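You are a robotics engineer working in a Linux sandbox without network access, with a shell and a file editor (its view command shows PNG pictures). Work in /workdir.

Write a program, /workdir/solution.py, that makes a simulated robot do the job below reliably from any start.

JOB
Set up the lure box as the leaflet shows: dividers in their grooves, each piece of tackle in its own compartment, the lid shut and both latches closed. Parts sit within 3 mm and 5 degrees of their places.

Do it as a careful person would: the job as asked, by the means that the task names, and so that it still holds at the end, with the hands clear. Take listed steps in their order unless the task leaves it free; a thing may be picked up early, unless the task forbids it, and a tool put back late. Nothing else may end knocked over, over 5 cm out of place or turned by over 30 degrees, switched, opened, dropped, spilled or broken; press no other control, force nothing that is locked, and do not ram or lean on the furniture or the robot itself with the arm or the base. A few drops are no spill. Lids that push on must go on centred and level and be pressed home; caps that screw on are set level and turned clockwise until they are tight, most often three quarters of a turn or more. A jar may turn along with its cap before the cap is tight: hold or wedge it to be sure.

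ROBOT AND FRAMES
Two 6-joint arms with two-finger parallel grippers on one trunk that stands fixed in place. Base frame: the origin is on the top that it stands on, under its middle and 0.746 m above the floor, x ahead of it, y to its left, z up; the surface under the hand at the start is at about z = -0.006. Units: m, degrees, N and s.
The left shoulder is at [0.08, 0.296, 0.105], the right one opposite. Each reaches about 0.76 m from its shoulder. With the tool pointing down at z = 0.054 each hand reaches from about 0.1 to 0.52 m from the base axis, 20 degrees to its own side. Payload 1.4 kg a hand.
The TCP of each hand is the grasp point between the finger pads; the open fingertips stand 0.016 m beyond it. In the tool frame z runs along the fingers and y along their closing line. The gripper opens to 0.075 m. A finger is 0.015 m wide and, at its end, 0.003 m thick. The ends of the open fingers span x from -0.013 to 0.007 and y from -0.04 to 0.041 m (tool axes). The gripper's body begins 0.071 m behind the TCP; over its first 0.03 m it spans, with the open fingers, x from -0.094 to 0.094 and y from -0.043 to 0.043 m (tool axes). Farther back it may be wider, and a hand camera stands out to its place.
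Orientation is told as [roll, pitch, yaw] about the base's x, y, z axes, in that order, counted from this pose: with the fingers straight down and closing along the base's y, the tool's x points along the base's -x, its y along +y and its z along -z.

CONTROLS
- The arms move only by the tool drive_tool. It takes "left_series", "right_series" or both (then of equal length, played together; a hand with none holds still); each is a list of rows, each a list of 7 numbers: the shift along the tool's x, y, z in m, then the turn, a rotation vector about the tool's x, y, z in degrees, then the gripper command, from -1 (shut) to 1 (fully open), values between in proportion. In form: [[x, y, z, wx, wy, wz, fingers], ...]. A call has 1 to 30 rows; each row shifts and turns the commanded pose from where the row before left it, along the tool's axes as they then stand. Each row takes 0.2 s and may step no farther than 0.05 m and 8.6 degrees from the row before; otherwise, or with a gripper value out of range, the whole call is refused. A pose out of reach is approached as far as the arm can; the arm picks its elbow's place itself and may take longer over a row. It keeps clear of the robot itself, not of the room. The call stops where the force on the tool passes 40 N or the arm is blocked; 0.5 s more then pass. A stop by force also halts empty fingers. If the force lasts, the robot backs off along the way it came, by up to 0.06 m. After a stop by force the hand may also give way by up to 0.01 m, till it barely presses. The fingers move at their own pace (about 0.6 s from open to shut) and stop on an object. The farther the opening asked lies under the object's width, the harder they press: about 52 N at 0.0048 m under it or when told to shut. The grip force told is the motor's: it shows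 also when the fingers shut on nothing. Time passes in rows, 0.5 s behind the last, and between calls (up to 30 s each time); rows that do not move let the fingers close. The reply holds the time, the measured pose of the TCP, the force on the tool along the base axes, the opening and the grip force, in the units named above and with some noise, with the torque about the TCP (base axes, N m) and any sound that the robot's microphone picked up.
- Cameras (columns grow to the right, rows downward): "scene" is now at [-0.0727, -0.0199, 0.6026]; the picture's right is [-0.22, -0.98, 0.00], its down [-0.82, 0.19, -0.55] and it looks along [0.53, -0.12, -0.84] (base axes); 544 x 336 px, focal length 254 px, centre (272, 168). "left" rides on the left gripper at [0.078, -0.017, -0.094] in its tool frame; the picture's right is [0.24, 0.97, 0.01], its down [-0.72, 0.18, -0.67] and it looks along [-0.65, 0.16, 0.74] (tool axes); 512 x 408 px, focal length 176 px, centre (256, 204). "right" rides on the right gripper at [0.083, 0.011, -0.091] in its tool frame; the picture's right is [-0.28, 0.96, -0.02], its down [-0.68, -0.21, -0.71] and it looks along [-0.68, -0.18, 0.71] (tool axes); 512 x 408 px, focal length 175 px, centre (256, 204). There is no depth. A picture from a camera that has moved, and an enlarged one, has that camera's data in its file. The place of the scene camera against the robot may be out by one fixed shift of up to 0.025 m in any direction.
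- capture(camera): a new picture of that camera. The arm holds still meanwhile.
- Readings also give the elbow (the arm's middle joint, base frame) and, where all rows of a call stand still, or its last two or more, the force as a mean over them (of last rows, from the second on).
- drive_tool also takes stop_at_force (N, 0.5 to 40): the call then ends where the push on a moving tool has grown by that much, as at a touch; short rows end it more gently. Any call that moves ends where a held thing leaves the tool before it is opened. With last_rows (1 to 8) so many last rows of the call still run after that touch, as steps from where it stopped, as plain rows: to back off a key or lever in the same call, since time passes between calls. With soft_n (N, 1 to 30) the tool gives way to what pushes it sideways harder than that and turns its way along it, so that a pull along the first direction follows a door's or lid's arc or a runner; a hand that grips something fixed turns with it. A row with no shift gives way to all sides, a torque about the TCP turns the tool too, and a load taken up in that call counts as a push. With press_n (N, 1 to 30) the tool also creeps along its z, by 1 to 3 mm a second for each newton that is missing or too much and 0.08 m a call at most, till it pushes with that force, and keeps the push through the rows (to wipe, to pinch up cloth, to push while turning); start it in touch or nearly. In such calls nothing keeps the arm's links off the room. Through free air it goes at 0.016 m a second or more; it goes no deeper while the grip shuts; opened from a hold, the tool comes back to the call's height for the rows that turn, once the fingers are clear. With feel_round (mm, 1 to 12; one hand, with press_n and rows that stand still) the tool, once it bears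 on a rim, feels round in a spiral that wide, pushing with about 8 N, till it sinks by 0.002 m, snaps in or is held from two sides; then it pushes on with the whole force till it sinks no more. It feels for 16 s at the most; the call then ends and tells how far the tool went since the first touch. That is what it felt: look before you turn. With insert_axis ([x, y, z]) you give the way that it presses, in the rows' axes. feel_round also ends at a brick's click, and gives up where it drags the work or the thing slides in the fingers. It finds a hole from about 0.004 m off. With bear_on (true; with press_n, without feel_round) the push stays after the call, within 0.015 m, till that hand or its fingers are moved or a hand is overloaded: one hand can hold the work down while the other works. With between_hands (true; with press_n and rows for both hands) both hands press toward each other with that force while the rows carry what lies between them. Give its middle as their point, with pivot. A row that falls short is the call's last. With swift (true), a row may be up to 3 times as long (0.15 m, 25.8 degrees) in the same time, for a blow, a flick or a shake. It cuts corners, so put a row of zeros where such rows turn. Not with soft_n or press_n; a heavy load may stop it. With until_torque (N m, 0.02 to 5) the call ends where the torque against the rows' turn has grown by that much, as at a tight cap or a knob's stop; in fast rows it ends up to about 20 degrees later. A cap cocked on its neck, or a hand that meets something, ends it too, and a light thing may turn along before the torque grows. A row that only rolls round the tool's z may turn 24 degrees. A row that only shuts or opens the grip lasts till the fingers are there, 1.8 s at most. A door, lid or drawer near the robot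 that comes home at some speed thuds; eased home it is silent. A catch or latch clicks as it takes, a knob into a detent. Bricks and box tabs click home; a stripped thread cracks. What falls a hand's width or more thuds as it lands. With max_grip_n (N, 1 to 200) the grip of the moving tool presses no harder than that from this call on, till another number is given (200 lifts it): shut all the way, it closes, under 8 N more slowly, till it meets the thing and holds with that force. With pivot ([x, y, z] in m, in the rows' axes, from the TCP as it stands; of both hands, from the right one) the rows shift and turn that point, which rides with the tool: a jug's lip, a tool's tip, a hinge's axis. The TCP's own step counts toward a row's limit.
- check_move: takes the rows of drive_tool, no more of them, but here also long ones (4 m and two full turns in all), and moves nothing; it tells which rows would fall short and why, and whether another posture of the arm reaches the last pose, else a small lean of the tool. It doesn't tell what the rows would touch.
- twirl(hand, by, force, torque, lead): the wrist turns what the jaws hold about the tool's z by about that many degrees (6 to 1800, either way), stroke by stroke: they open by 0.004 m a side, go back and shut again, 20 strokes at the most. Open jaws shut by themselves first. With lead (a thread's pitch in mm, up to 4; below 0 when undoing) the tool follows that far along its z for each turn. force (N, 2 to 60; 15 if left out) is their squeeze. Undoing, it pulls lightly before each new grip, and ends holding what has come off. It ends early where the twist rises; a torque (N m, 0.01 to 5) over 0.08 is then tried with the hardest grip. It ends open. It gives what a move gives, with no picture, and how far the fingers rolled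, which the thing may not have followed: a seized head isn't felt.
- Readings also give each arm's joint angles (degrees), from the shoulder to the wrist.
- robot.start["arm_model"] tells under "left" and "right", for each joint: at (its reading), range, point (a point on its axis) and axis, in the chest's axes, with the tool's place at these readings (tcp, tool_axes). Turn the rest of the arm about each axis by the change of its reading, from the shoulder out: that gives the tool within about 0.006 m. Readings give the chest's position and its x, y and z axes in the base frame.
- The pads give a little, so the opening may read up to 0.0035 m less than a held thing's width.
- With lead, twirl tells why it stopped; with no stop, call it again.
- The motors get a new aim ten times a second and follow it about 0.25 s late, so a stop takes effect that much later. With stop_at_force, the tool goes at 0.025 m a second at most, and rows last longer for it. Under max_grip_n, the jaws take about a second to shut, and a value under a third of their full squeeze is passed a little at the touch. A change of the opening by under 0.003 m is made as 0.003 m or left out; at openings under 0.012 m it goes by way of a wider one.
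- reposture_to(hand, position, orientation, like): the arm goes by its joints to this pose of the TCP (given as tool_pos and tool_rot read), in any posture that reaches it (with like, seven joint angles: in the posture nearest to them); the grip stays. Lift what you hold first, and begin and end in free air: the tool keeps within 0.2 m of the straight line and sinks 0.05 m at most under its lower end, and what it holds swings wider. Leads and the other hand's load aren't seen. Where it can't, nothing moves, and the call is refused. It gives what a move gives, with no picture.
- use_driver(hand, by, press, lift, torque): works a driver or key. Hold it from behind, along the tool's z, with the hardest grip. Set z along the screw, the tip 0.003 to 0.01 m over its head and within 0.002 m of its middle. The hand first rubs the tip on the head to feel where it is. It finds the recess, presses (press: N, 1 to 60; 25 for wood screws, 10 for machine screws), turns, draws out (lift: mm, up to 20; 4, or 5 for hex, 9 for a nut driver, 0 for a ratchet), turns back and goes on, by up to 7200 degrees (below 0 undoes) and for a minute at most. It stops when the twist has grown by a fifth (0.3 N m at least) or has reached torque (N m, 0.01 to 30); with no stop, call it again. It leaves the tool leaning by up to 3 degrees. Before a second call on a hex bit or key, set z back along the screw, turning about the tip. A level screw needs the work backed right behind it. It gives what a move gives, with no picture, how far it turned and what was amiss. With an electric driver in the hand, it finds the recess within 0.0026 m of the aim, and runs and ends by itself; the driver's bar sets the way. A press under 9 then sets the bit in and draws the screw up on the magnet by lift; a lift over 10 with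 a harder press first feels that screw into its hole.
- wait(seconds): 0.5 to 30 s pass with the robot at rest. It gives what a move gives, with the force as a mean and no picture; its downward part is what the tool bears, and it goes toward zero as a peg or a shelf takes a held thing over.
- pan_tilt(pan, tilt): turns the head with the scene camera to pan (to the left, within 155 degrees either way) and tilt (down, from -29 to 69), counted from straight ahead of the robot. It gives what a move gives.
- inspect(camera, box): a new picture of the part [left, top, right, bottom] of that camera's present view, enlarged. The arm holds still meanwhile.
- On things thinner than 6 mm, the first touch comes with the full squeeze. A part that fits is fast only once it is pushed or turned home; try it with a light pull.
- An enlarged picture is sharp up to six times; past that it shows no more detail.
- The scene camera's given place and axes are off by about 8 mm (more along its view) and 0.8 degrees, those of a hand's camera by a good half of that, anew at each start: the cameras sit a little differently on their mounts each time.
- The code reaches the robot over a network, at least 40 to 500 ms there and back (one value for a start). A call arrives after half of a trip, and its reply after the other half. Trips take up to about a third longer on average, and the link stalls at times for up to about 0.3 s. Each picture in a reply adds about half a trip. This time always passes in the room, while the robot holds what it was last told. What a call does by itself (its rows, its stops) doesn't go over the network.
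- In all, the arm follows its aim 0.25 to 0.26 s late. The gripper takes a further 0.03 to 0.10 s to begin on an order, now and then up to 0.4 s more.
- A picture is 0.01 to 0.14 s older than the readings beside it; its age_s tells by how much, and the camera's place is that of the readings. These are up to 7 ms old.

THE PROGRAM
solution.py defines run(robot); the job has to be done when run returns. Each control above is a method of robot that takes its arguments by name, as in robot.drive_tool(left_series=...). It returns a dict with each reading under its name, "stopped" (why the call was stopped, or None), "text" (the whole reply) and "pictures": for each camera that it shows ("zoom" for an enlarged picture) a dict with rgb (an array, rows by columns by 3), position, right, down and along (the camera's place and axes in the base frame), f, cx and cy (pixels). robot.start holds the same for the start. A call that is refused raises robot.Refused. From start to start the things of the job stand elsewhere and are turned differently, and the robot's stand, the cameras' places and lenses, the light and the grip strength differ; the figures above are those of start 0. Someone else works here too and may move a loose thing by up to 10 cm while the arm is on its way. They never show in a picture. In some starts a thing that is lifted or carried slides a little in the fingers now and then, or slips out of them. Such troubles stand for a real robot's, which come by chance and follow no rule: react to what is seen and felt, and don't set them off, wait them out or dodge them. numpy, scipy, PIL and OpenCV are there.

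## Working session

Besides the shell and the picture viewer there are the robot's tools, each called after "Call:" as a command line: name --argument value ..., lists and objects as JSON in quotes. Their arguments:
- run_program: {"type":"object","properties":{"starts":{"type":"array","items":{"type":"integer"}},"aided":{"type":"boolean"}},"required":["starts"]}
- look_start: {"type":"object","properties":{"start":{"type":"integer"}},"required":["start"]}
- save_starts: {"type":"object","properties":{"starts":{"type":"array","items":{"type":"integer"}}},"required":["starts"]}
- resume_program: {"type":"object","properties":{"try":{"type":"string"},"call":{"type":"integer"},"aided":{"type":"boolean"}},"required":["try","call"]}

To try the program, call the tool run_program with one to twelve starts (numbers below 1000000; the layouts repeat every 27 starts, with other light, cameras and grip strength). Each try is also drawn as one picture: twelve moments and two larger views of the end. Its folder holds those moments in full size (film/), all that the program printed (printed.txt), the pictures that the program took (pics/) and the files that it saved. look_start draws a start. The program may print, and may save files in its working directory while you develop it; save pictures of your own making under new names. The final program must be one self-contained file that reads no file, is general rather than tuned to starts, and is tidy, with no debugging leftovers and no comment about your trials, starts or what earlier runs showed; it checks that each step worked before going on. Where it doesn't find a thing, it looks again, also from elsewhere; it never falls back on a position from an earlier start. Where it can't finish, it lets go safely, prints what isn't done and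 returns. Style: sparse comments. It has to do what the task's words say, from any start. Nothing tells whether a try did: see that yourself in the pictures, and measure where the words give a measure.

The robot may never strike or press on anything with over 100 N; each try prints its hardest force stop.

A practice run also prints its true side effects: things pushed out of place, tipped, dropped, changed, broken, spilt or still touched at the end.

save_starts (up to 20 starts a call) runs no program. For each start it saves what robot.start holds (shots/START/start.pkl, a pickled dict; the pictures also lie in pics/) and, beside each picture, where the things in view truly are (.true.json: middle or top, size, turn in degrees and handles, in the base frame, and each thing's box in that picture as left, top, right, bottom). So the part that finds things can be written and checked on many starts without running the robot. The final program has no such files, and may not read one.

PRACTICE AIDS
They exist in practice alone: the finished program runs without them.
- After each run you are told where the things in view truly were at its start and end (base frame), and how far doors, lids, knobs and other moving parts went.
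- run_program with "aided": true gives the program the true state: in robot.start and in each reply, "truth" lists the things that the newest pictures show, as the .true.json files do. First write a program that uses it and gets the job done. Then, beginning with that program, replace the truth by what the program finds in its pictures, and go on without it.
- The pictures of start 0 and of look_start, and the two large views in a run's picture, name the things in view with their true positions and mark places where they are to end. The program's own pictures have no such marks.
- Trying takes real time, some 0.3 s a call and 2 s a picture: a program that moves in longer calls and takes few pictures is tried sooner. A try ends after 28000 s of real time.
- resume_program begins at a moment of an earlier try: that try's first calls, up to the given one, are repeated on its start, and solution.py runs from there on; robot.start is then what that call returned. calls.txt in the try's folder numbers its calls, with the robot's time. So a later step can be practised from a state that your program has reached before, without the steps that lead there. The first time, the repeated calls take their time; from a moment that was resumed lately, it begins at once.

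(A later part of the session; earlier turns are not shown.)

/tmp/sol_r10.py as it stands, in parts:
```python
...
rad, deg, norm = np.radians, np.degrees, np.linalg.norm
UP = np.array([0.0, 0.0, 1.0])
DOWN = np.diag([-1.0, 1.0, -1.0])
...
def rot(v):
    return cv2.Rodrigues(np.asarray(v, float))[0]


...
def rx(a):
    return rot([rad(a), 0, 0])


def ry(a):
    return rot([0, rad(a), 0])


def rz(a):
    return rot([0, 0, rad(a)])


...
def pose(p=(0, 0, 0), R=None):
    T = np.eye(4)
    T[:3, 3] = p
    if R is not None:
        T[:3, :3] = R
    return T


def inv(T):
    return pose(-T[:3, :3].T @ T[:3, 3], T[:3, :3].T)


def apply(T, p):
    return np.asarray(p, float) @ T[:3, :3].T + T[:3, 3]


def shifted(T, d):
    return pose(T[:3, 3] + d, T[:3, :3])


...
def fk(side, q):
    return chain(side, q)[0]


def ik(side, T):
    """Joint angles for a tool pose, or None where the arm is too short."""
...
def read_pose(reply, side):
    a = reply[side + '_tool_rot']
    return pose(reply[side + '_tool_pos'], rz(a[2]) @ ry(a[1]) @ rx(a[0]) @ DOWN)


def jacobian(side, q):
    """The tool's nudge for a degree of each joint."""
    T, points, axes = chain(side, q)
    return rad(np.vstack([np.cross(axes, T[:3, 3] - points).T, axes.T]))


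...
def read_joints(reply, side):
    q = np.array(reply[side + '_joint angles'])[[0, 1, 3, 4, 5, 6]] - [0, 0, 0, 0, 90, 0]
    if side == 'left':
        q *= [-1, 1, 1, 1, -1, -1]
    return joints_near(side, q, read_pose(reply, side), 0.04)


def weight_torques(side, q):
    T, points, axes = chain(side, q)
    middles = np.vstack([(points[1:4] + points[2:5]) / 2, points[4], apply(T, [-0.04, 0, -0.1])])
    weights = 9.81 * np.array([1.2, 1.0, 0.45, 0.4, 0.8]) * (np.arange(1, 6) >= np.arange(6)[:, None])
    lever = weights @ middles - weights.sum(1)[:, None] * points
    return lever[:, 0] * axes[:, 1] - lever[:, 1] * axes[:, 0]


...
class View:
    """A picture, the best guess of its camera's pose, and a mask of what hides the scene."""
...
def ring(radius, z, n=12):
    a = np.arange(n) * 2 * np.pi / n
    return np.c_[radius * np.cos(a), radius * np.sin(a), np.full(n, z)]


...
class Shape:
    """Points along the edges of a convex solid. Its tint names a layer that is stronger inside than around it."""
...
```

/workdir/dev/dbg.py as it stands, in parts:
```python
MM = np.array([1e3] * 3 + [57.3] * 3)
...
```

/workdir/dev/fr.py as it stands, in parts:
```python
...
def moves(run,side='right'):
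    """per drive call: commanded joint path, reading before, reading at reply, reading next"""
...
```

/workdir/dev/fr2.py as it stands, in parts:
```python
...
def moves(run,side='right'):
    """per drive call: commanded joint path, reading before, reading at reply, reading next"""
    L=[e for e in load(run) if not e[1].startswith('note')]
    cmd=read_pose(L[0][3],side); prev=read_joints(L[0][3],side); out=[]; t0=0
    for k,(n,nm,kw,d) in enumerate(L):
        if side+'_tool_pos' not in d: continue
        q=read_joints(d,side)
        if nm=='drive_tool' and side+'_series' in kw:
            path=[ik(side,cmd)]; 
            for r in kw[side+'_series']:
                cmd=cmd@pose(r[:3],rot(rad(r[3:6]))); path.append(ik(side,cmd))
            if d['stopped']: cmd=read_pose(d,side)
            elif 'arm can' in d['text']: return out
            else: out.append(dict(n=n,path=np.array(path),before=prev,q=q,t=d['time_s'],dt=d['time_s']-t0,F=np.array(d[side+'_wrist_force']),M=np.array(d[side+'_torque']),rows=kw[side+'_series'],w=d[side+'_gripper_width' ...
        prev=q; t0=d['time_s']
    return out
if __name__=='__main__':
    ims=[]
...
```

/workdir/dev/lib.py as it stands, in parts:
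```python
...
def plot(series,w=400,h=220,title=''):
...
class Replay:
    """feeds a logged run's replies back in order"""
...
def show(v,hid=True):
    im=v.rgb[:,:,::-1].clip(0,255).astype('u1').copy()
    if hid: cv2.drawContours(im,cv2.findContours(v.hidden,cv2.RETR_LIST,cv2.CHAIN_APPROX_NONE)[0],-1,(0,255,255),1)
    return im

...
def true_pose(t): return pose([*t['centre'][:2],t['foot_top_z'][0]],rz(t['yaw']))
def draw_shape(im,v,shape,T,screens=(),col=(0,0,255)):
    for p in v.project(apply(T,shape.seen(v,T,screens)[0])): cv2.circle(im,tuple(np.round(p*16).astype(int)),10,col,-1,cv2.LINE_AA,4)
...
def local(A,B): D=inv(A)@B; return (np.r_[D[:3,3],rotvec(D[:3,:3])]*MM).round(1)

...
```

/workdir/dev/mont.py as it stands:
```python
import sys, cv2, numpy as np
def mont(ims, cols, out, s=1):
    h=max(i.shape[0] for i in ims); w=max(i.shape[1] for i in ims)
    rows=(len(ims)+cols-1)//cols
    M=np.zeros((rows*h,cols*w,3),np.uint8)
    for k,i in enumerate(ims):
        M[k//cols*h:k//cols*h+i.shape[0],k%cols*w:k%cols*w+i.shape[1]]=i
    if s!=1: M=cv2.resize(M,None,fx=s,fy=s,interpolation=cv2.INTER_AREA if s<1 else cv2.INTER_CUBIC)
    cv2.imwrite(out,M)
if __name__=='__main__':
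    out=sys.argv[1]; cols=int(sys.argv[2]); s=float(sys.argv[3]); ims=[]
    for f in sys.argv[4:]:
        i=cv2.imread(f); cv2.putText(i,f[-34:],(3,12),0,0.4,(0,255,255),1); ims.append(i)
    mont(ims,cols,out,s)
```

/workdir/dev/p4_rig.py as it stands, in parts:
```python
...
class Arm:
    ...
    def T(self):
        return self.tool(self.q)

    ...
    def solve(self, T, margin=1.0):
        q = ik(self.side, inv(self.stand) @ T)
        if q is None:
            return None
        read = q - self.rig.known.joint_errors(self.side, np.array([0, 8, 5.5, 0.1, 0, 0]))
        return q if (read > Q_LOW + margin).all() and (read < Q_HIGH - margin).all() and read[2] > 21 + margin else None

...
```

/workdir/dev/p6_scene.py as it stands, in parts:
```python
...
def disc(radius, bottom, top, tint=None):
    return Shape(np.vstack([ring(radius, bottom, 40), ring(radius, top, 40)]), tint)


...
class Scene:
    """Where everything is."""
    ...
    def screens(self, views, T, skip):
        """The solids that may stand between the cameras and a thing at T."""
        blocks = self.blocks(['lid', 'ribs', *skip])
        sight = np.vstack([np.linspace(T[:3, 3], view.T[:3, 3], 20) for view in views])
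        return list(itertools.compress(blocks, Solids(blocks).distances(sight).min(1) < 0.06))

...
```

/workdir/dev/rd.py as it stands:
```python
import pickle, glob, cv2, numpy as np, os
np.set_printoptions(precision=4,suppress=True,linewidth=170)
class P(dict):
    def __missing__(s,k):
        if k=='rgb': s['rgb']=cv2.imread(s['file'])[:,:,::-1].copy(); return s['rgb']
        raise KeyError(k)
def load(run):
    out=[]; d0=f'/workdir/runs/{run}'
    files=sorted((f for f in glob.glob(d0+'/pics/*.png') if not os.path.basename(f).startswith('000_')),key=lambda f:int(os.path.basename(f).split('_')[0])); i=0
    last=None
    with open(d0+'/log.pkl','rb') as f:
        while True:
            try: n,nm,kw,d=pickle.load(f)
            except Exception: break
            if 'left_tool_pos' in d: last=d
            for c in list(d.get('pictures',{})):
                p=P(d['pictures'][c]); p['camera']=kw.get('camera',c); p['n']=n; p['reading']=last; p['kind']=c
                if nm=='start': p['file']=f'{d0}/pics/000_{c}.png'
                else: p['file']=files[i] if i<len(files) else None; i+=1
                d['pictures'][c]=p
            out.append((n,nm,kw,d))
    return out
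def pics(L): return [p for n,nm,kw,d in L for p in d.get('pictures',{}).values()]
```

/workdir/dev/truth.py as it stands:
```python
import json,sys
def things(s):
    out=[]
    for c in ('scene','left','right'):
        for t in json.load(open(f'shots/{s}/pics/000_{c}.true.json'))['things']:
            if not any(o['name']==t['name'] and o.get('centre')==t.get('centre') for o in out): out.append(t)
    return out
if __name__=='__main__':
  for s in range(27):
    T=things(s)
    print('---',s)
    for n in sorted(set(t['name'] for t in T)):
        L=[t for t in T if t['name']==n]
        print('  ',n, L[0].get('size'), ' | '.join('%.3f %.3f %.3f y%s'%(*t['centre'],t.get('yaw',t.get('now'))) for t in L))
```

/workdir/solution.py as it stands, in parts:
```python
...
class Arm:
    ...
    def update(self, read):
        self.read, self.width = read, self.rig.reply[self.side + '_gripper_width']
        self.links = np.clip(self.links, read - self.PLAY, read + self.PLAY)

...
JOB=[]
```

View /tmp/a.png

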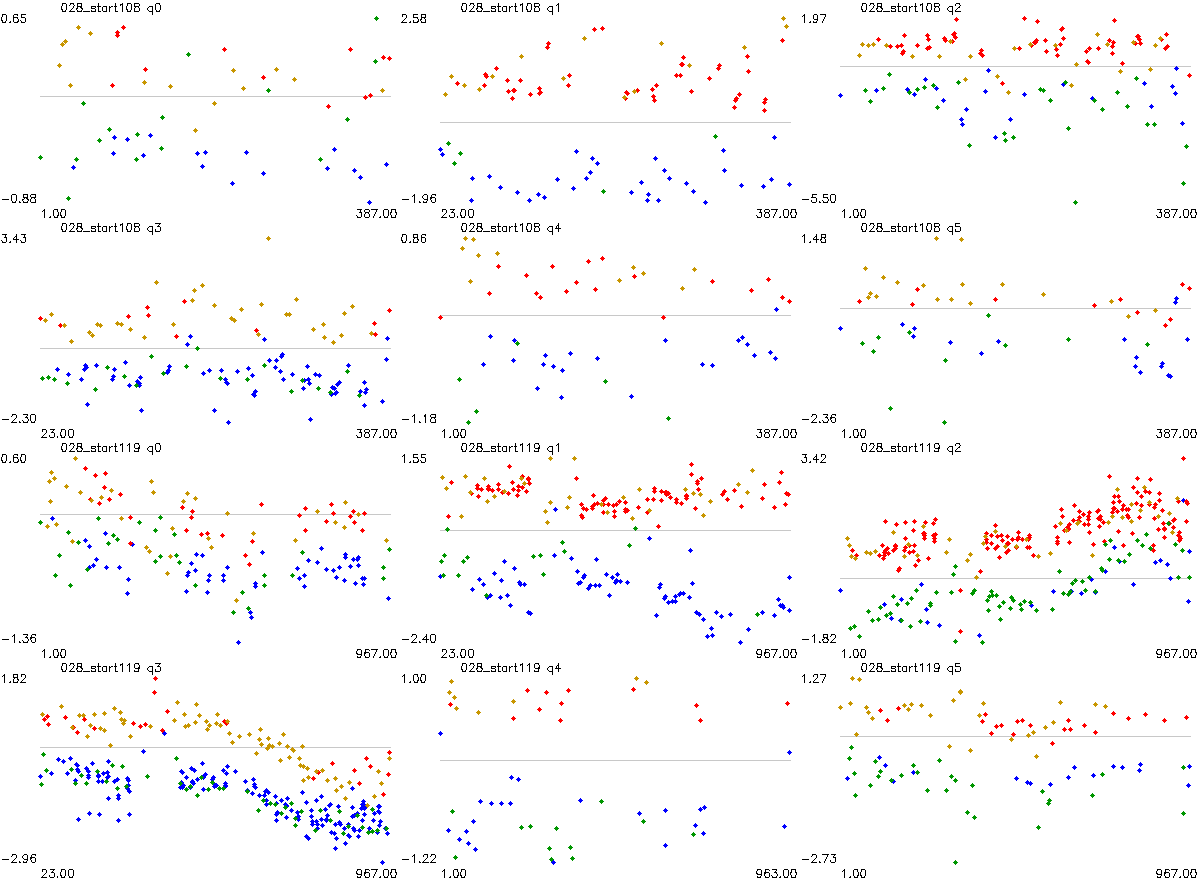

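```bash
cd /workdir/dev; sed -n '745,747p' ../runs/028_start119/calls.txt | cut -c1-400; cat > fr3.py <<'EOF'
from fr import *
def model(q,s):
    t=weight_torques('right',q)
    return s*(np.array([0.4, 0.3, 0.2, 0.6, 0.5, 0.55]) + np.array([0, 0.1, 0.12, 0.35, 0.5, 0]) * np.abs(t))-np.array([0, 0.02, 0.02, 0.3, 0.55, 0]) * t
for run in sys.argv[1:]:
    M=moves(run)
    if run.endswith('119'): print([e[3]['text'] for e in load(run) if e[0]==746][0])
    for i in range(0,len(M)-15,30):
        A=[];b=[]; c=np.mean([fk('right',m['q'])[:3,3] for m in M[i:i+30]],0); c=np.array([.35,-.15,.05])
        for m in M[i:i+30]:
            Ji=np.linalg.inv(jacobian('right',m['q'])); p=fk('right',m['q'])[:3,3]-c
            G=np.eye(6); G[:3,3:]=np.cross(np.eye(3),p).T
            for j in range(6):
                d=m['q'][j]-m['before'][j]; dp=np.diff(m['path'][:,j]); dp=dp[abs(dp)>1e-3]
                if abs(d)>0.3 and len(dp) and (np.sign(dp[-4:])==np.sign(d)).all():
                    A.append((Ji@G)[j]); b.append(m['q'][j]+model(m['q'],np.sign(d))[j]-m['path'][-1,j])
        A=np.array(A);b=np.array(b); x=np.linalg.solve(A.T@A+np.diag([1e2]*3+[1e2]*3),A.T@b)
        print(run,M[i]['n'],(x*MM).round(2),np.std(b-A@x).round(2),sum(len(m['rows']) for m in M[i:i+30]))
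EOF
python3 fr3.py 028_start108 028_start119
```

```text
745 814.5 s drive_tool
746 816.5 s drive_tool
747 818.1 s drive_tool
028_start108 1 [ 0.07  0.45 -0.08  0.    0.05 -0.02] 0.28 328
028_start108 81 [-0.67  0.39 -0.24 -0.1   0.19 -0.2 ] 0.29 203
028_start108 125 [-1.52  1.22 -0.1  -0.06  0.3  -0.33] 0.31 199
028_start108 166 [-1.3   2.35 -0.91 -0.01  0.11 -0.16] 0.32 178
028_start108 216 [-1.29  0.37 -0.38 -0.2   0.18 -0.2 ] 0.36 162
028_start108 259 [-3.06  1.68 -0.29 -0.01  0.22 -0.54] 0.32 146
028_start108 303 [-2.14  1.47 -0.29  0.11  0.37 -0.36] 0.27 177
028_start108 346 [-2.91  1.27 -0.97 -0.21  0.38 -0.3 ] 0.32 188
time_s: 816.5
left_tool_pos: [0.3464, 0.2973, 0.3845]
left_tool_rot: [0.3, -57.0, -0.6]
left_wrist_force: [-0.6, 0.3, -1.8]
left_torque: [-0.07, 0.14, 0.01]
left_gripper_width: 0.0751
left_grip_force: 0.0
left_joint angles: [0.7, -16.0, 0.0, 69.7, 69.4, 90.4, 0.1]
left_elbow: [0.0072, 0.301, 0.3589]
right_tool_pos: [0.5229, -0.245, 0.0609]
right_tool_rot: [-0.4, 0.1, -95.1]
right_wrist_force: [9.0, 0.2, -0.2]
right_torque: [-0.05, 0.08, -0.06]
right_gripper_width: 0.0551
right_grip_force: 15.1
right_joint angles: [1.3, 45.7, 0.0, 55.4, 79.3, 89.8, 96.4]
right_elbow: [0.2689, -0.295, 0.2898]
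right joints allow a turn about the tool's z of: [20.0, -40.0]
chest position: [-0.0001, -0.0, 0.1049]
chest axes: [[1.0, 0.0, 0.0], [0.0, 1.0, 0.0], [0.0, 0.0, 1.0]]
head pan, tilt: [-18.4, 58.1]
028_start119 1 [-0.09  0.19 -0.76 -0.09  0.01  0.09] 0.28 331
028_start119 126 [ 0.57  1.17  0.95  0.19  0.01 -0.15] 0.28 189
028_start119 169 [ 0.66  0.79  0.94  0.11 -0.04 -0.07] 0.26 198
028_start119 213 [ 0.96  2.26  1.79  0.16 -0.07 -0.09] 0.25 179
028_start119 261 [ 0.96  2.79  0.12  0.18 -0.11 -0.06] 0.42 345
028_start119 395 [ 1.23  2.52  1.08  0.28 -0.08 -0.03] 0.18 150
028_start119 439 [ 0.73  2.54  0.39  0.08 -0.11 -0.03] 0.2 129
028_start119 487 [ 1.05  2.13  0.8   0.09 -0.11 -0.01] 0.14 115
028_start119 526 [0.17 2.92 0.48 0.24 0.1  0.07] 0.2 208
028_start119 596 [ 0.87  2.1   1.55 -0.08 -0.01 -0.05] 0.2 161
028_start119 637 [ 1.66  2.23  2.8   0.2  -0.03 -0.02] 0.19 125
028_start119 685 [ 0.68  2.55  2.81 -0.01  0.1  -0.04] 0.2 134
028_start119 726 [-0.54  1.4   3.09 -0.05  0.36  0.14] 0.28 138
028_start119 773 [-1.1   5.17  6.46  0.97  0.34  0.09] 0.33 104
028_start119 823 [-1.23 -0.04  3.05 -0.52  0.34  0.19] 0.38 97
028_start119 878 [-1.53 -0.45  2.29 -0.72  0.39  0.16] 0.34 123
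028_start119 922 [-1.86  3.28  4.35  0.14  0.52  0.12] 0.31 192
```

```bash
cd /workdir/dev; cat > fr4.py <<'EOF'
from lib import *
def model(q,s):
    t=weight_torques('right',q)
    return s*(np.array([0.4, 0.3, 0.2, 0.6, 0.5, 0.55]) + np.array([0, 0.1, 0.12, 0.35, 0.5, 0]) * np.abs(t))-np.array([0, 0.02, 0.02, 0.3, 0.55, 0]) * t
def eul(T,dp,da):
    a=Rotation.from_matrix(T[:3,:3]@DOWN.T).as_euler('xyz',degrees=True).round(da)
    return pose(T[:3,3].round(dp),rz(a[2])@ry(a[1])@rx(a[0])@DOWN)
def test(L,step,end=lambda T:T,side='right'):
    cmd=read_pose(L[0][3],side); prev=read_joints(L[0][3],side); b=[]
    for n,nm,kw,d in L:
        if side+'_tool_pos' not in d: continue
        if 'q' not in d: d['q']=read_joints(d,side); d['m']=model(d['q'],1),model(d['q'],-1)
        q=d['q']
        if nm=='drive_tool' and side+'_series' in kw:
            P=[cmd]
            for r in kw[side+'_series']: cmd=step(cmd,np.array(r)); P.append(cmd)
            cmd=end(cmd)
            P=[ik(side,T) for T in P[-8:]]
            if d['stopped']: cmd=read_pose(d,side)
            elif all(p is not None for p in P):
                P=np.array(P)
                for j in range(6):
                    e=q[j]-prev[j]; dp=np.diff(P[:,j]); dp=dp[abs(dp)>3e-2]
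                    if abs(e)>0.3 and len(dp) and (np.sign(dp[-4:])==np.sign(e)).all(): b.append(q[j]+d['m'][int(e<0)][j]-P[-1,j])
        prev=q
    return round(np.mean(np.abs(b)),3)
Ls=[[e for e in load(r) if not e[1].startswith('note')] for r in sys.argv[1:]]
plain=lambda T,r:T@pose(r[:3],rot(rad(r[3:6])))
H={'plain':(plain,)}
for a,b in((4,9),(4,4),(4,2),(4,1),(5,2),(9,2),(9,1),(3,9)): H['row',a,b]=(lambda T,r,a=a,b=b:T@pose(r[:3].round(a),rot(rad(r[3:6].round(b)))),)
for a,b in((4,9),(4,2),(4,1)): H['end',a,b]=(plain,lambda T,a=a,b=b:eul(T,a,b))
for e in (1e-5,1e-4): H['deadp',e]=(lambda T,r,e=e:T@pose(r[:3]*(norm(r[:3])>e),rot(rad(r[3:6]))),)
for e in (.01,.03,.057,.1): H['deadr',e]=(lambda T,r,e=e:T@pose(r[:3],rot(rad(r[3:6])*(norm(r[3:6])>e))),)
for k,h in H.items(): print(k,[test(L,*h) for L in Ls])
EOF
python3 fr4.py 028_start108 028_start119
```

```text
plain [np.float64(0.395), np.float64(0.507)]
('row', 4, 9) [np.float64(0.281), np.float64(0.305)]
('row', 4, 4) [np.float64(0.281), np.float64(0.304)]
('row', 4, 2) [np.float64(0.226), np.float64(0.216)]
('row', 4, 1) [np.float64(1.854), np.float64(1.3)]
('row', 5, 2) [np.float64(0.342), np.float64(0.412)]
('row', 9, 2) [np.float64(0.338), np.float64(0.389)]
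('row', 9, 1) [np.float64(1.977), np.float64(1.053)]
('row', 3, 9) [np.float64(3.33), np.float64(3.963)]
('end', 4, 9) [np.float64(0.384), np.float64(0.522)]
('end', 4, 2) [np.float64(0.405), np.float64(0.441)]
('end', 4, 1) [np.float64(0.692), np.float64(0.611)]
('deadp', 1e-05) [np.float64(0.395), np.float64(0.507)]
('deadp', 0.0001) [np.float64(0.395), np.float64(0.507)]
('deadr', 0.01) [np.float64(0.4), np.float64(0.347)]
('deadr', 0.03) [np.float64(0.398), np.float64(0.311)]
('deadr', 0.057) [np.float64(0.545), np.float64(0.783)]
('deadr', 0.1) [np.float64(0.517), np.float64(1.122)]
```

```bash
cd /workdir/dev; python3 - <<'EOF'
s=open('fr4.py').read()
s=s[:s.index("H={'plain'")]+'''H={}
for e in (0,.015,.025,.035,.05): H['deadr',e]=(lambda T,r,e=e:T@pose(r[:3].round(4),rot(rad(r[3:6].round(2))*(norm(r[3:6].round(2))>e))),)
for k,h in H.items(): print(k,[test(L,*h) for L in Ls])
'''
open('fr5.py','w').write(s)
EOF
python3 fr5.py 028_start108 028_start119; sed -i 's/cmd=cmd@pose(r\[:3\],rot(rad(r\[3:6\])))/cmd=cmd@pose(np.round(r[:3],4),rot(rad(np.round(r[3:6],2))))/; s/abs(dp)>1e-3/abs(dp)>3e-2/' fr.py fr2.py fr3.py; python3 fr3.py 028_start108 028_start119 | grep '^028'; python3 fr.py 028_start108 028_start119
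```

```text
('deadr', 0) [np.float64(0.226), np.float64(0.216)]
('deadr', 0.015) [np.float64(0.226), np.float64(0.221)]
('deadr', 0.025) [np.float64(0.233), np.float64(0.274)]
('deadr', 0.035) [np.float64(0.248), np.float64(0.293)]
('deadr', 0.05) [np.float64(0.268), np.float64(0.966)]
028_start108 1 [ 0.09  0.28 -0.23  0.01  0.04 -0.03] 0.27 328
028_start108 81 [-0.31 -0.34 -0.15 -0.07  0.04 -0.06] 0.29 203
028_start108 125 [-0.43 -0.05  0.17 -0.04  0.13 -0.14] 0.3 199
028_start108 166 [-0.11  0.91 -0.23  0.05  0.02 -0.04] 0.32 178
028_start108 216 [ 0.59 -0.78  0.9  -0.2  -0.06 -0.05] 0.35 162
028_start108 259 [-0.5   0.28  0.18 -0.01 -0.07 -0.32] 0.32 146
028_start108 303 [ 0.17  0.03  0.1   0.09  0.08 -0.21] 0.27 177
028_start108 346 [-0.48 -0.18 -0.79 -0.13  0.14 -0.09] 0.31 188
028_start119 1 [-0.64  0.09 -0.97 -0.09  0.07  0.12] 0.26 331
028_start119 126 [-0.49  0.82  0.85  0.21  0.07 -0.04] 0.28 189
028_start119 169 [-0.31  0.34  0.21  0.06  0.09 -0.02] 0.26 198
028_start119 213 [-0.37  0.23  0.72  0.04  0.13 -0.07] 0.25 179
028_start119 261 [-0.57  0.24 -0.86  0.05  0.05 -0.03] 0.42 345
028_start119 395 [-0.01  0.03  0.15  0.19  0.07 -0.03] 0.18 150
028_start119 439 [-0.14 -0.26 -0.6  -0.05 -0.01 -0.03] 0.2 129
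028_start119 487 [ 0.   -0.63 -0.03  0.06 -0.02  0.03] 0.14 115
028_start119 526 [-0.64  0.16 -0.47  0.14  0.06  0.08] 0.19 208
028_start119 596 [-0.32 -0.91 -0.34 -0.07 -0.01 -0.08] 0.19 161
028_start119 637 [ 0.13  0.23  0.24  0.2  -0.06 -0.  ] 0.18 125
028_start119 685 [-0.05  0.59 -0.33 -0.   -0.   -0.13] 0.19 134
028_start119 726 [-1.   -0.5  -0.67 -0.1   0.23  0.06] 0.28 138
028_start119 773 [-1.19  4.28  3.21  1.16  0.19 -0.04] 0.34 104
028_start119 823 [-1.01 -0.54  0.   -0.12  0.14  0.08] 0.35 97
028_start119 878 [-0.75 -1.71 -1.4  -0.58  0.11  0.09] 0.33 123
028_start119 922 [-0.71  0.67  0.23  0.16  0.11  0.02] 0.32 192
028_start108 237
028_start119 511
```

View /tmp/a.png

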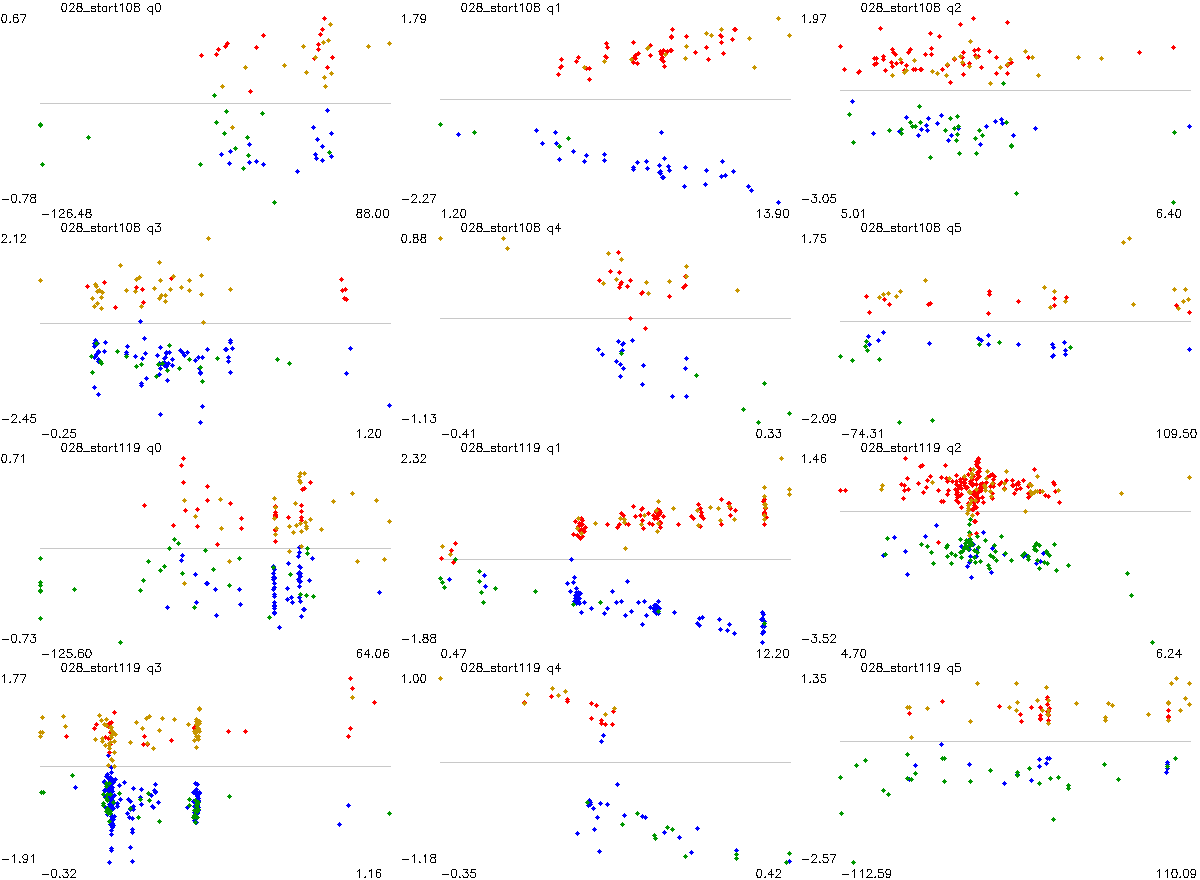

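```bash
cd /workdir/dev; cat > fr6.py <<'EOF'
from fr import *
def model(q,s):
    t=weight_torques('right',q)
    return s*(np.array([0.4, 0.3, 0.2, 0.6, 0.5, 0.55]) + np.array([0, 0.1, 0.12, 0.35, 0.5, 0]) * np.abs(t))-np.array([0, 0.02, 0.02, 0.3, 0.55, 0]) * t
ims=[]
for run in sys.argv[1:]:
    M=moves(run)
    for j in range(6):
        S=[[],[]]
        for m in M:
            if len(m['rows'])==2:
                d=m['path'][-1,j]-m['path'][0,j]
                if abs(d)>0.06:
                    s=np.sign(d); x=(m['path'][-1,j]-m['before'][j]-model(m['q'],s)[j])*s
                    if -.6<x<1.5: S[int(abs(d)>2*abs(model(m['q'],s)[j])-.2)].append((x,(m['q'][j]-m['before'][j])*s))
        ims.append(plot([np.array(s).T if s else np.zeros((2,0)) for s in S]+[np.array([np.linspace(-.5,1.5,21)]*2)],title='%s q%d'%(run,j)))
cv2.imwrite('/tmp/a.png',np.vstack([np.hstack(ims[i:i+3]) for i in range(0,len(ims),3)]))
EOF
python3 fr6.py 028_start108 028_start119
```

```text
(no output)
```

View /tmp/a.png

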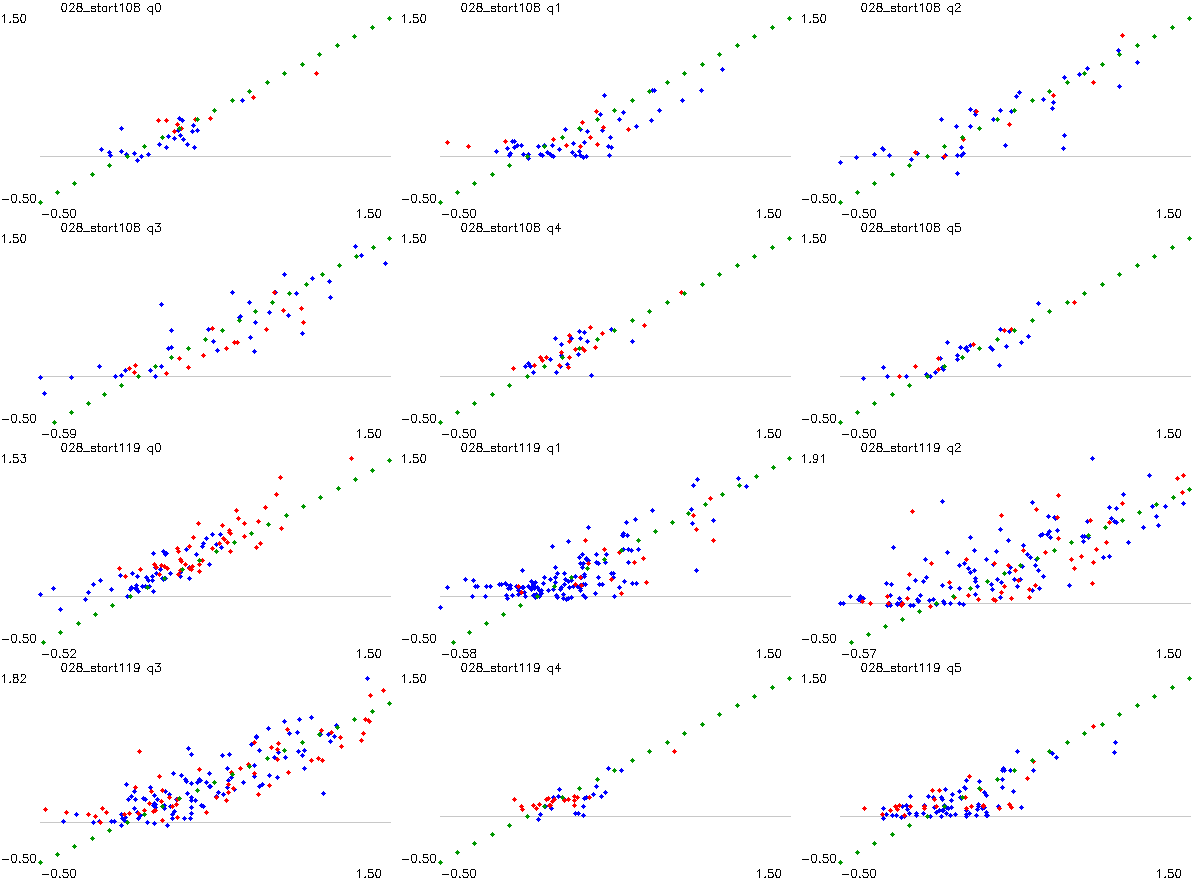

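```bash
cd /workdir/dev; cat > rp.py <<'EOF'
"""replay a run with its own solution.py; draw outline fits made at the given call numbers"""
import sys,os,importlib.util,io,contextlib
from lib import Replay,show,mont,cv2,np,draw_shape
def replay(run,hook,until):
    spec=importlib.util.spec_from_file_location('sol',f'/workdir/runs/{run}/solution.py'); S=importlib.util.module_from_spec(spec); spec.loader.exec_module(S)
    R=Replay(run); R.L=R.L[:until+2]; R.__dict__.update(seen_truth=None,last_text=''); hook(S,R)
    try:
        with contextlib.redirect_stdout(io.StringIO()): S.run(R)
    except Replay.End: pass
    return S,R,S.JOB[0]
if __name__=='__main__':
    calls=[int(a) for a in sys.argv[2:]]; ims=[]
    def hook(S,R):
        old=S.match
        def match(views,parts,T,sigma,screens=(),pivot=(0,0,0)):
            T1,q=old(views,parts,T,sigma,screens,pivot)
            if R.L[R.i][0] in calls:
                for v in views:
                    im=show(v)
                    for s,at in parts: draw_shape(im,v,s,T@at,screens,(255,0,0)); draw_shape(im,v,s,T1@at,screens,(0,255,0))
                    cv2.putText(im,'%d q%.2f'%(R.L[R.i][0],q),(5,20),0,.6,(255,0,255),2); k=min(480/im.shape[1],380/im.shape[0]); im=cv2.resize(im,None,fx=k,fy=k,interpolation=cv2.INTER_AREA)
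                    ims.append(cv2.copyMakeBorder(im,0,381-im.shape[0],0,481-im.shape[1],0))
            return T1,q
        S.match=match
    replay(sys.argv[1],hook,max(calls))
    ims=ims[:9]; ims+=[ims[0]*0]*(-len(ims)%3 if len(ims)>3 else 0)
    cv2.imwrite('/tmp/a.png',np.vstack([np.hstack(ims[i:i+3]) for i in range(0,len(ims),3)]))
EOF
time python3 rp.py 028_start119 401 414 428 444
```

```text
real	0m35.773s
user	0m33.562s
sys	0m1.799s
```

View /tmp/a.png

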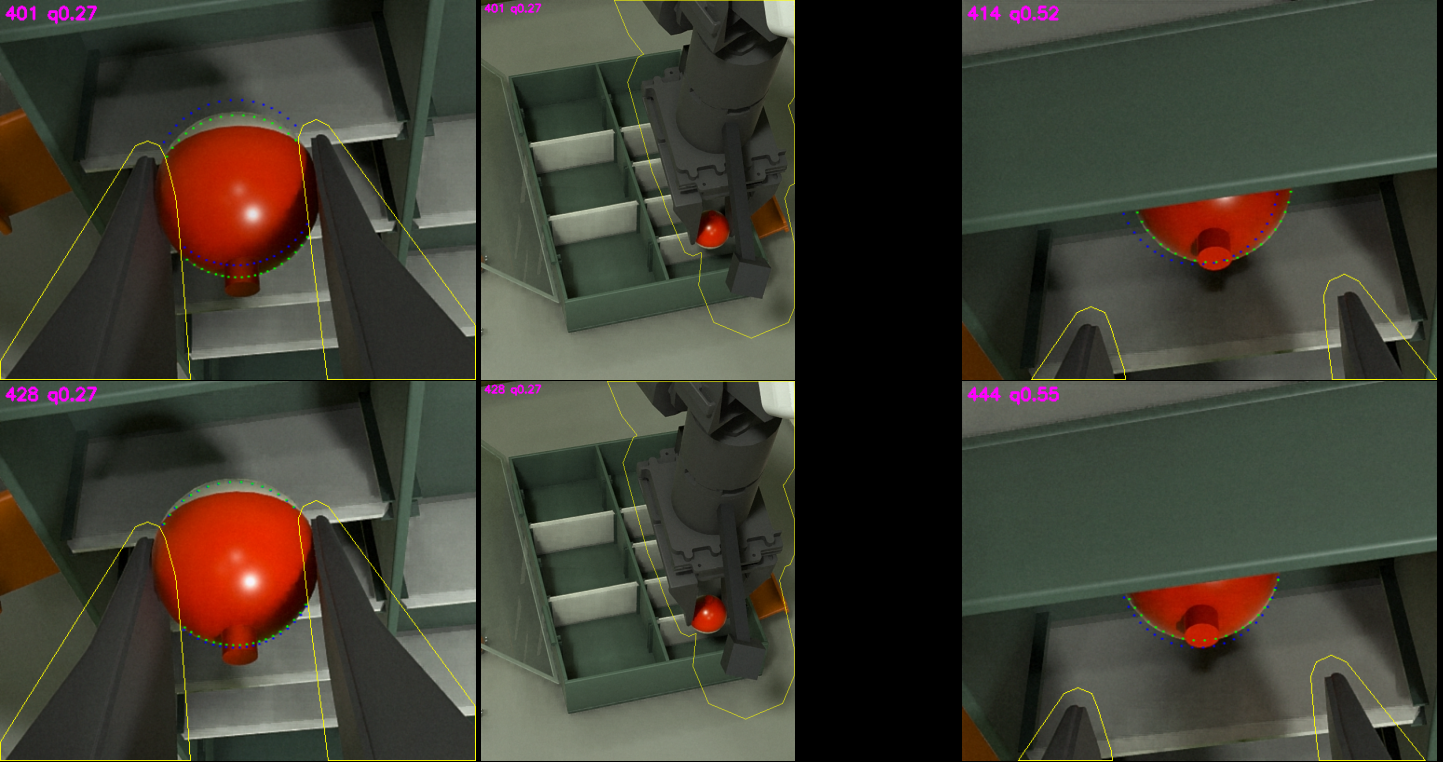

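```bash
cd /workdir/dev; cat > b1.py <<'EOF'
from rp import *
import pickle
cases=[]
def hook(S,R):
    old=S.Scene.outline
    def outline(self,thing,views,T,sigma):
        out=old(self,thing,views,T,sigma)
        tr=[]
        for k in range(R.i,R.i-6,-1):
            if R.L[k][1]=='drive_tool': break
            tr+=R.L[k][3].get('truth') or []
        vs=[dict(rgb=v.rgb.astype('u1'),f=v.f,cx=v.c[0]+.5,cy=v.c[1]+.5,T=v.T,hidden=v.hidden,white=v.white) for v in views]
        cases.append(dict(n=R.L[R.i][0],name=thing.name,views=vs,T=T,sigma=sigma,screens=self.screens(views,T,[thing]),out=out,B=self.B,truth=tr))
        return out
    S.Scene.outline=outline
replay(sys.argv[1],hook,int(sys.argv[2]))
pickle.dump([c for c in cases if c['views'][0]['rgb'].size<2e6],open('/tmp/cases.pkl','wb'))
EOF
python3 b1.py 028_start119 700; cat > b2.py <<'EOF'
from lib import *
C=[c for c in pickle.load(open('/tmp/cases.pkl','rb')) if 'bobber' in c['name'] and c['n']>385]
def mk(d): v=View(d,d['T']); v.hidden=d['hidden']; v.white=d['white']; return v
def shapes(col,r=0.0152,zc=0.015,lo=0):
    ball=lambda a0,a1:np.vstack([ring(r*np.cos(a),zc+r*np.sin(a),32) for a in rad(np.linspace(a0,a1,9))])
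    return [Shape(ball(lo,80),col),Shape(ball(-70,80)),disc(0.003,0.031,0.034)]
ims=[]
for c in C:
    vs=[mk(d) for d in c['views']]; t=[t for t in c['truth'] if t['name'].endswith('bobber')]; t=min(t,key=lambda t:norm(t['centre']-c['T'][:3,3])); b=[t for t in c['truth'] if t['name']=='lure box']
    if not b: continue
    Bt=true_pose(b[0])@pose([0,.0035,0]); Tt=shifted(c['T'],c['B'][:3,3]+true_pose(t)[:3,3]-Bt[:3,3]-c['T'][:3,3])
    sh=shapes(c['name'].split()[0]); T1,q=match(vs,[(s,pose()) for s in sh],c['T'],c['sigma'],c['screens'],.015*UP)
    print(c['n'],local(Tt,c['out'][0])[:3],round(c['out'][1],2),local(Tt,T1)[:3],round(q,2),t.get('size'),t['foot_top_z'])
    if c['n'] in(401,414,626):
        im=show(vs[0])
        for s in sh: draw_shape(im,vs[0],s,T1,c['screens'],(0,255,0))
        ims.append(im)
cv2.imwrite('/tmp/a.png',np.hstack(ims))
EOF
python3 b2.py
```

```text
389 [ 0.7  0.1 -0.2] 0.56 [1.2 0.  0. ] 0.55 [0.031, 0.031, 0.034] [-0.004, 0.03]
401 [ 2.4 -0.6 -1.2] 0.27 [ 0.1 -0.3  0.4] 0.34 [0.031, 0.031, 0.034] [0.051, 0.085]
414 [ 1. -0. -1.] 0.52 [ 1.8 -0.1 -1. ] 0.51 [0.031, 0.031, 0.034] [0.0, 0.034]
417 [ 0.6  0.1 -1. ] 0.62 [ 1.3  0.  -1. ] 0.63 [0.031, 0.031, 0.034] [0.0, 0.034]
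428 [ 2.7 -0.2 -1.2] 0.27 [ 2.4 -0.1 -0.3] 0.36 [0.031, 0.031, 0.034] [0.05, 0.085]
444 [ 0.9  0.2 -1. ] 0.55 [ 1.7 -0.  -1. ] 0.53 [0.031, 0.031, 0.034] [0.0, 0.034]
447 [ 0.7  0.  -1. ] 0.59 [ 1.4 -0.1 -1. ] 0.58 [0.031, 0.031, 0.034] [0.0, 0.034]
458 [ 1.  -0.5  0.2] 0.25 [ 0.9 -0.5  0.9] 0.36 [0.031, 0.031, 0.034] [0.05, 0.085]
473 [ 1.  -0.4 -1. ] 0.53 [ 1.9 -0.5 -1. ] 0.52 [0.031, 0.031, 0.034] [0.0, 0.034]
476 [ 0.8  0.  -1. ] 0.57 [ 1.5 -0.1 -1. ] 0.6 [0.031, 0.031, 0.034] [0.0, 0.034]
486 [ 2.9 -0.6 -1. ] 0.26 [ 0.6 -0.3  0.7] 0.37 [0.031, 0.031, 0.034] [0.05, 0.084]
502 [ 0.6 -0.4 -1. ] 0.52 [ 1.3 -0.5 -1. ] 0.54 [0.031, 0.031, 0.034] [0.0, 0.034]
505 [ 0.5 -0.3 -1. ] 0.61 [ 1.3 -0.5 -1. ] 0.59 [0.031, 0.031, 0.034] [0.0, 0.034]
516 [ 1.  -0.3 -0.9] 0.27 [ 0.4 -0.2  0.2] 0.37 [0.031, 0.031, 0.034] [0.052, 0.086]
532 [ 0.5 -0.2 -1. ] 0.52 [ 1.4 -0.3 -1. ] 0.55 [0.031, 0.031, 0.034] [0.0, 0.034]
611 [ 0.6 -1.7 -0.5] 0.6 [ 1.2 -1.8 -0.4] 0.62 [0.031, 0.031, 0.034] [-0.004, 0.03]
626 [ 2.2 -1.2 -1.1] 0.33 [-0.1 -0.9  0.6] 0.39 [0.031, 0.031, 0.034] [0.052, 0.087]
642 [ 0.7 -0.4 -1. ] 0.61 [ 1.5 -0.5 -1. ] 0.58 [0.031, 0.031, 0.034] [0.0, 0.034]
645 [ 0.6 -0.4 -1. ] 0.71 [ 1.2 -0.5 -1. ] 0.64 [0.031, 0.031, 0.034] [0.0, 0.034]
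656 [ 2.9 -0.3 -1.3] 0.3 [1.  0.1 0. ] 0.35 [0.031, 0.031, 0.034] [0.055, 0.089]
670 [ 0.7  0.3 -1. ] 0.6 [ 1.5  0.2 -1. ] 0.57 [0.031, 0.031, 0.034] [0.0, 0.034]
673 [ 0.6  0.3 -1. ] 0.7 [ 1.2  0.2 -1. ] 0.62 [0.031, 0.031, 0.034] [0.0, 0.034]
684 [ 2.8 -0.7 -1.3] 0.33 [ 2.1 -0.5 -0.4] 0.38 [0.031, 0.031, 0.034] [0.053, 0.087]
697 [ 0.   0.1 -1. ] 0.65 [ 0.7 -0.1 -1. ] 0.6 [0.031, 0.031, 0.034] [0.0, 0.034]
```

View /tmp/a.png

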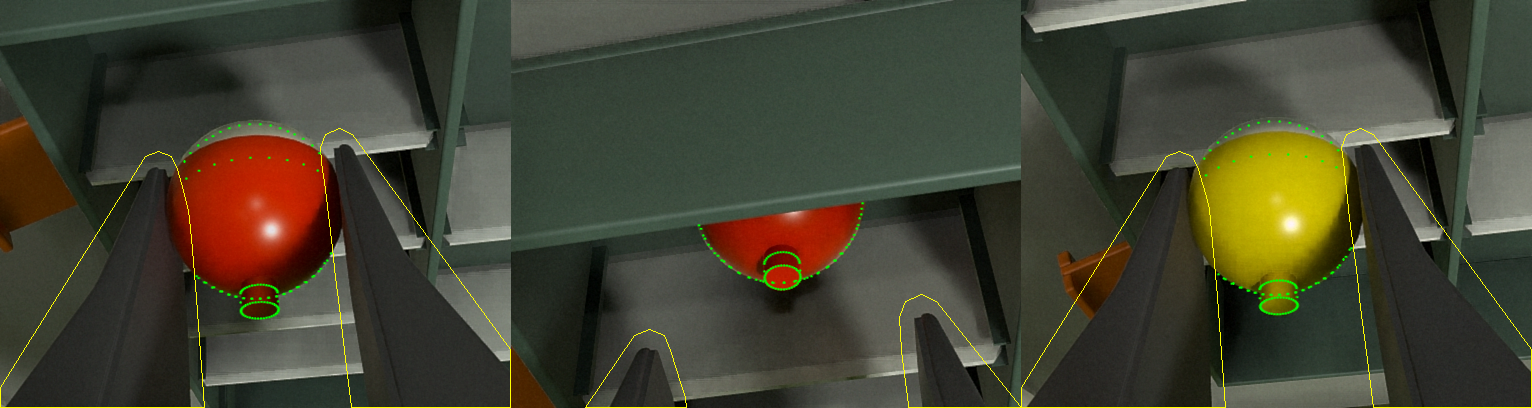

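```bash
cd /workdir/dev; cat > b3.py <<'EOF'
from lib import *
from collections import Counter
for run in sorted(os.listdir('/workdir/runs'))[-12:]:
    try: L=load(run)
    except Exception: continue
    c=Counter()
    for n,nm,kw,d in L:
        T=d.get('truth') or []; b=[t for t in T if t['name']=='lure box']
        if b:
            for t in T:
                p=apply(inv(true_pose(b[0])),t['centre'])
                if 'foot_top_z' in t and abs(p[0])<.13 and abs(p[1])<.08 and t['foot_top_z'][0]<b[0]['foot_top_z'][0]+.007: c[t['name'].split()[-1],*(int(round(1e3*(z-b[0]['foot_top_z'][0]))) for z in t['foot_top_z'])]+=1
    print(run,dict(c))
EOF
python3 b3.py
cat > b4.py <<'EOF'
exec(open('b2.py').read().split('ims=[]')[0])
D=[]
for c in C:
    vs=[mk(d) for d in c['views']]; t=[t for t in c['truth'] if t['name'].endswith('bobber')]; t=min(t,key=lambda t:norm(t['centre']-c['T'][:3,3])); b=[t for t in c['truth'] if t['name']=='lure box']
    Bt=true_pose(b[0])@pose([0,.0035,0]); D.append((c,vs,shifted(c['T'],c['B'][:3,3]+true_pose(t)[:3,3]-Bt[:3,3]-c['T'][:3,3])))
D=[d for d in D if d[0]['n'] in (389,401,414,428,611,626,642,684)]
for r,zc,lo,top in((.0155,.015,-15,.034),(.0155,.015,-19,.034),(.0155,.0145,-15,.034),(.0155,.0145,-12,.034),(.0155,.014,-12,.034),(.0155,.014,-15,.034)):
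    out=[]
    for c,vs,Tt in D:
        sh=shapes(c['name'].split()[0],r,zc,lo)[:2]+[disc(.003,top-1e-4,top)]; T0=c['T'].copy()
        if not c['sigma'][2]: T0[2,3]+=.0007
        T1,q=match(vs,[(s,pose()) for s in sh],T0,c['sigma'],c['screens'],.015*UP); e=local(Tt,T1); out.append('%.1f,%.1f q%.2f'%(e[0],e[2],q))
    print(r,zc,lo,top,' | '.join(out))
EOF
python3 b4.py
```

```text
022_start119 {}
023_start108 {('box', 0, 45): 108, ('divider', 3, 17): 39, ('divider', 4, 23): 7}
023_start113 {('box', 0, 45): 102, ('divider', 4, 43): 35}
023_start114 {('box', 0, 45): 108, ('divider', 3, 87): 4, ('divider', 4, 29): 32, ('divider', 3, 81): 7}
023_start119 {('box', 0, 45): 102, ('divider', 3, 52): 1, ('divider', 4, 18): 6}
028_start108 {('box', 0, 45): 391, ('divider', 6, 46): 2, ('divider', 4, 43): 1339, ('divider', 4, 44): 3, ('divider', 5, 44): 1, ('divider', 7, 47): 1, ('divider', 7, 46): 2, ('divider', 6, 45): 1, ('bobber', 6, 40): 3, ('bobber', 4, 39): 1, ('bobber', 4, 38): 53, ('tub', 4, 32): 27}
028_start119 {('box', 0, 45): 1004, ('divider', 6, 45): 3, ('divider', 4, 43): 4834, ('divider', 4, 44): 2, ('bobber', 4, 39): 2, ('bobber', 5, 40): 2, ('bobber', 4, 38): 858, ('bobber', 5, 39): 4, ('bobber', 6, 40): 5, ('bobber', 6, 41): 5, ('tub', 6, 34): 1, ('tub', 4, 32): 681, ('tub', 5, 34): 1, ('tub', 5, 33): 1, ('spool', 5, 24): 1, ('spool', 4, 23): 2, ('spool', 5, 23): 3, ('spool', 4, 22): 73, ('spool', 6, 24): 1}
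0.0155 0.015 -15 0.034 1.3,-0.1 q0.57 | -1.8,1.4 q0.40 | 0.9,-0.3 q0.57 | 2.7,-0.4 q0.39 | 0.4,-0.0 q0.63 | 1.0,0.1 q0.42 | 0.7,-0.3 q0.66 | 1.5,-0.1 q0.38
0.0155 0.015 -19 0.034 0.9,0.1 q0.59 | 0.3,0.5 q0.40 | 0.9,-0.3 q0.55 | 0.2,0.9 q0.43 | 0.9,-0.3 q0.65 | 0.1,0.5 q0.45 | 0.7,-0.3 q0.65 | 0.6,0.3 q0.42
0.0155 0.0145 -15 0.034 0.8,0.3 q0.65 | -0.5,0.8 q0.51 | 1.0,-0.3 q0.65 | -0.3,1.1 q0.50 | 0.6,-0.0 q0.71 | -0.8,1.0 q0.52 | 0.7,-0.3 q0.73 | -0.3,0.8 q0.50
0.0155 0.0145 -12 0.034 0.8,0.3 q0.62 | 1.8,-0.3 q0.46 | 1.0,-0.3 q0.63 | 1.9,0.0 q0.46 | 0.6,-0.0 q0.69 | -0.8,1.0 q0.48 | 0.7,-0.3 q0.73 | 2.3,-0.4 q0.47
0.0155 0.014 -12 0.034 1.0,0.2 q0.67 | 0.2,0.5 q0.49 | 1.0,-0.3 q0.65 | 0.4,0.9 q0.47 | 0.9,-0.1 q0.70 | 0.1,0.7 q0.43 | 0.8,-0.3 q0.73 | -0.1,0.8 q0.44
0.0155 0.014 -15 0.034 1.1,0.1 q0.69 | 0.5,0.4 q0.55 | 1.0,-0.3 q0.65 | 0.6,0.7 q0.52 | 1.0,-0.2 q0.72 | 0.1,0.6 q0.48 | 0.8,-0.3 q0.73 | 0.6,0.5 q0.49
```

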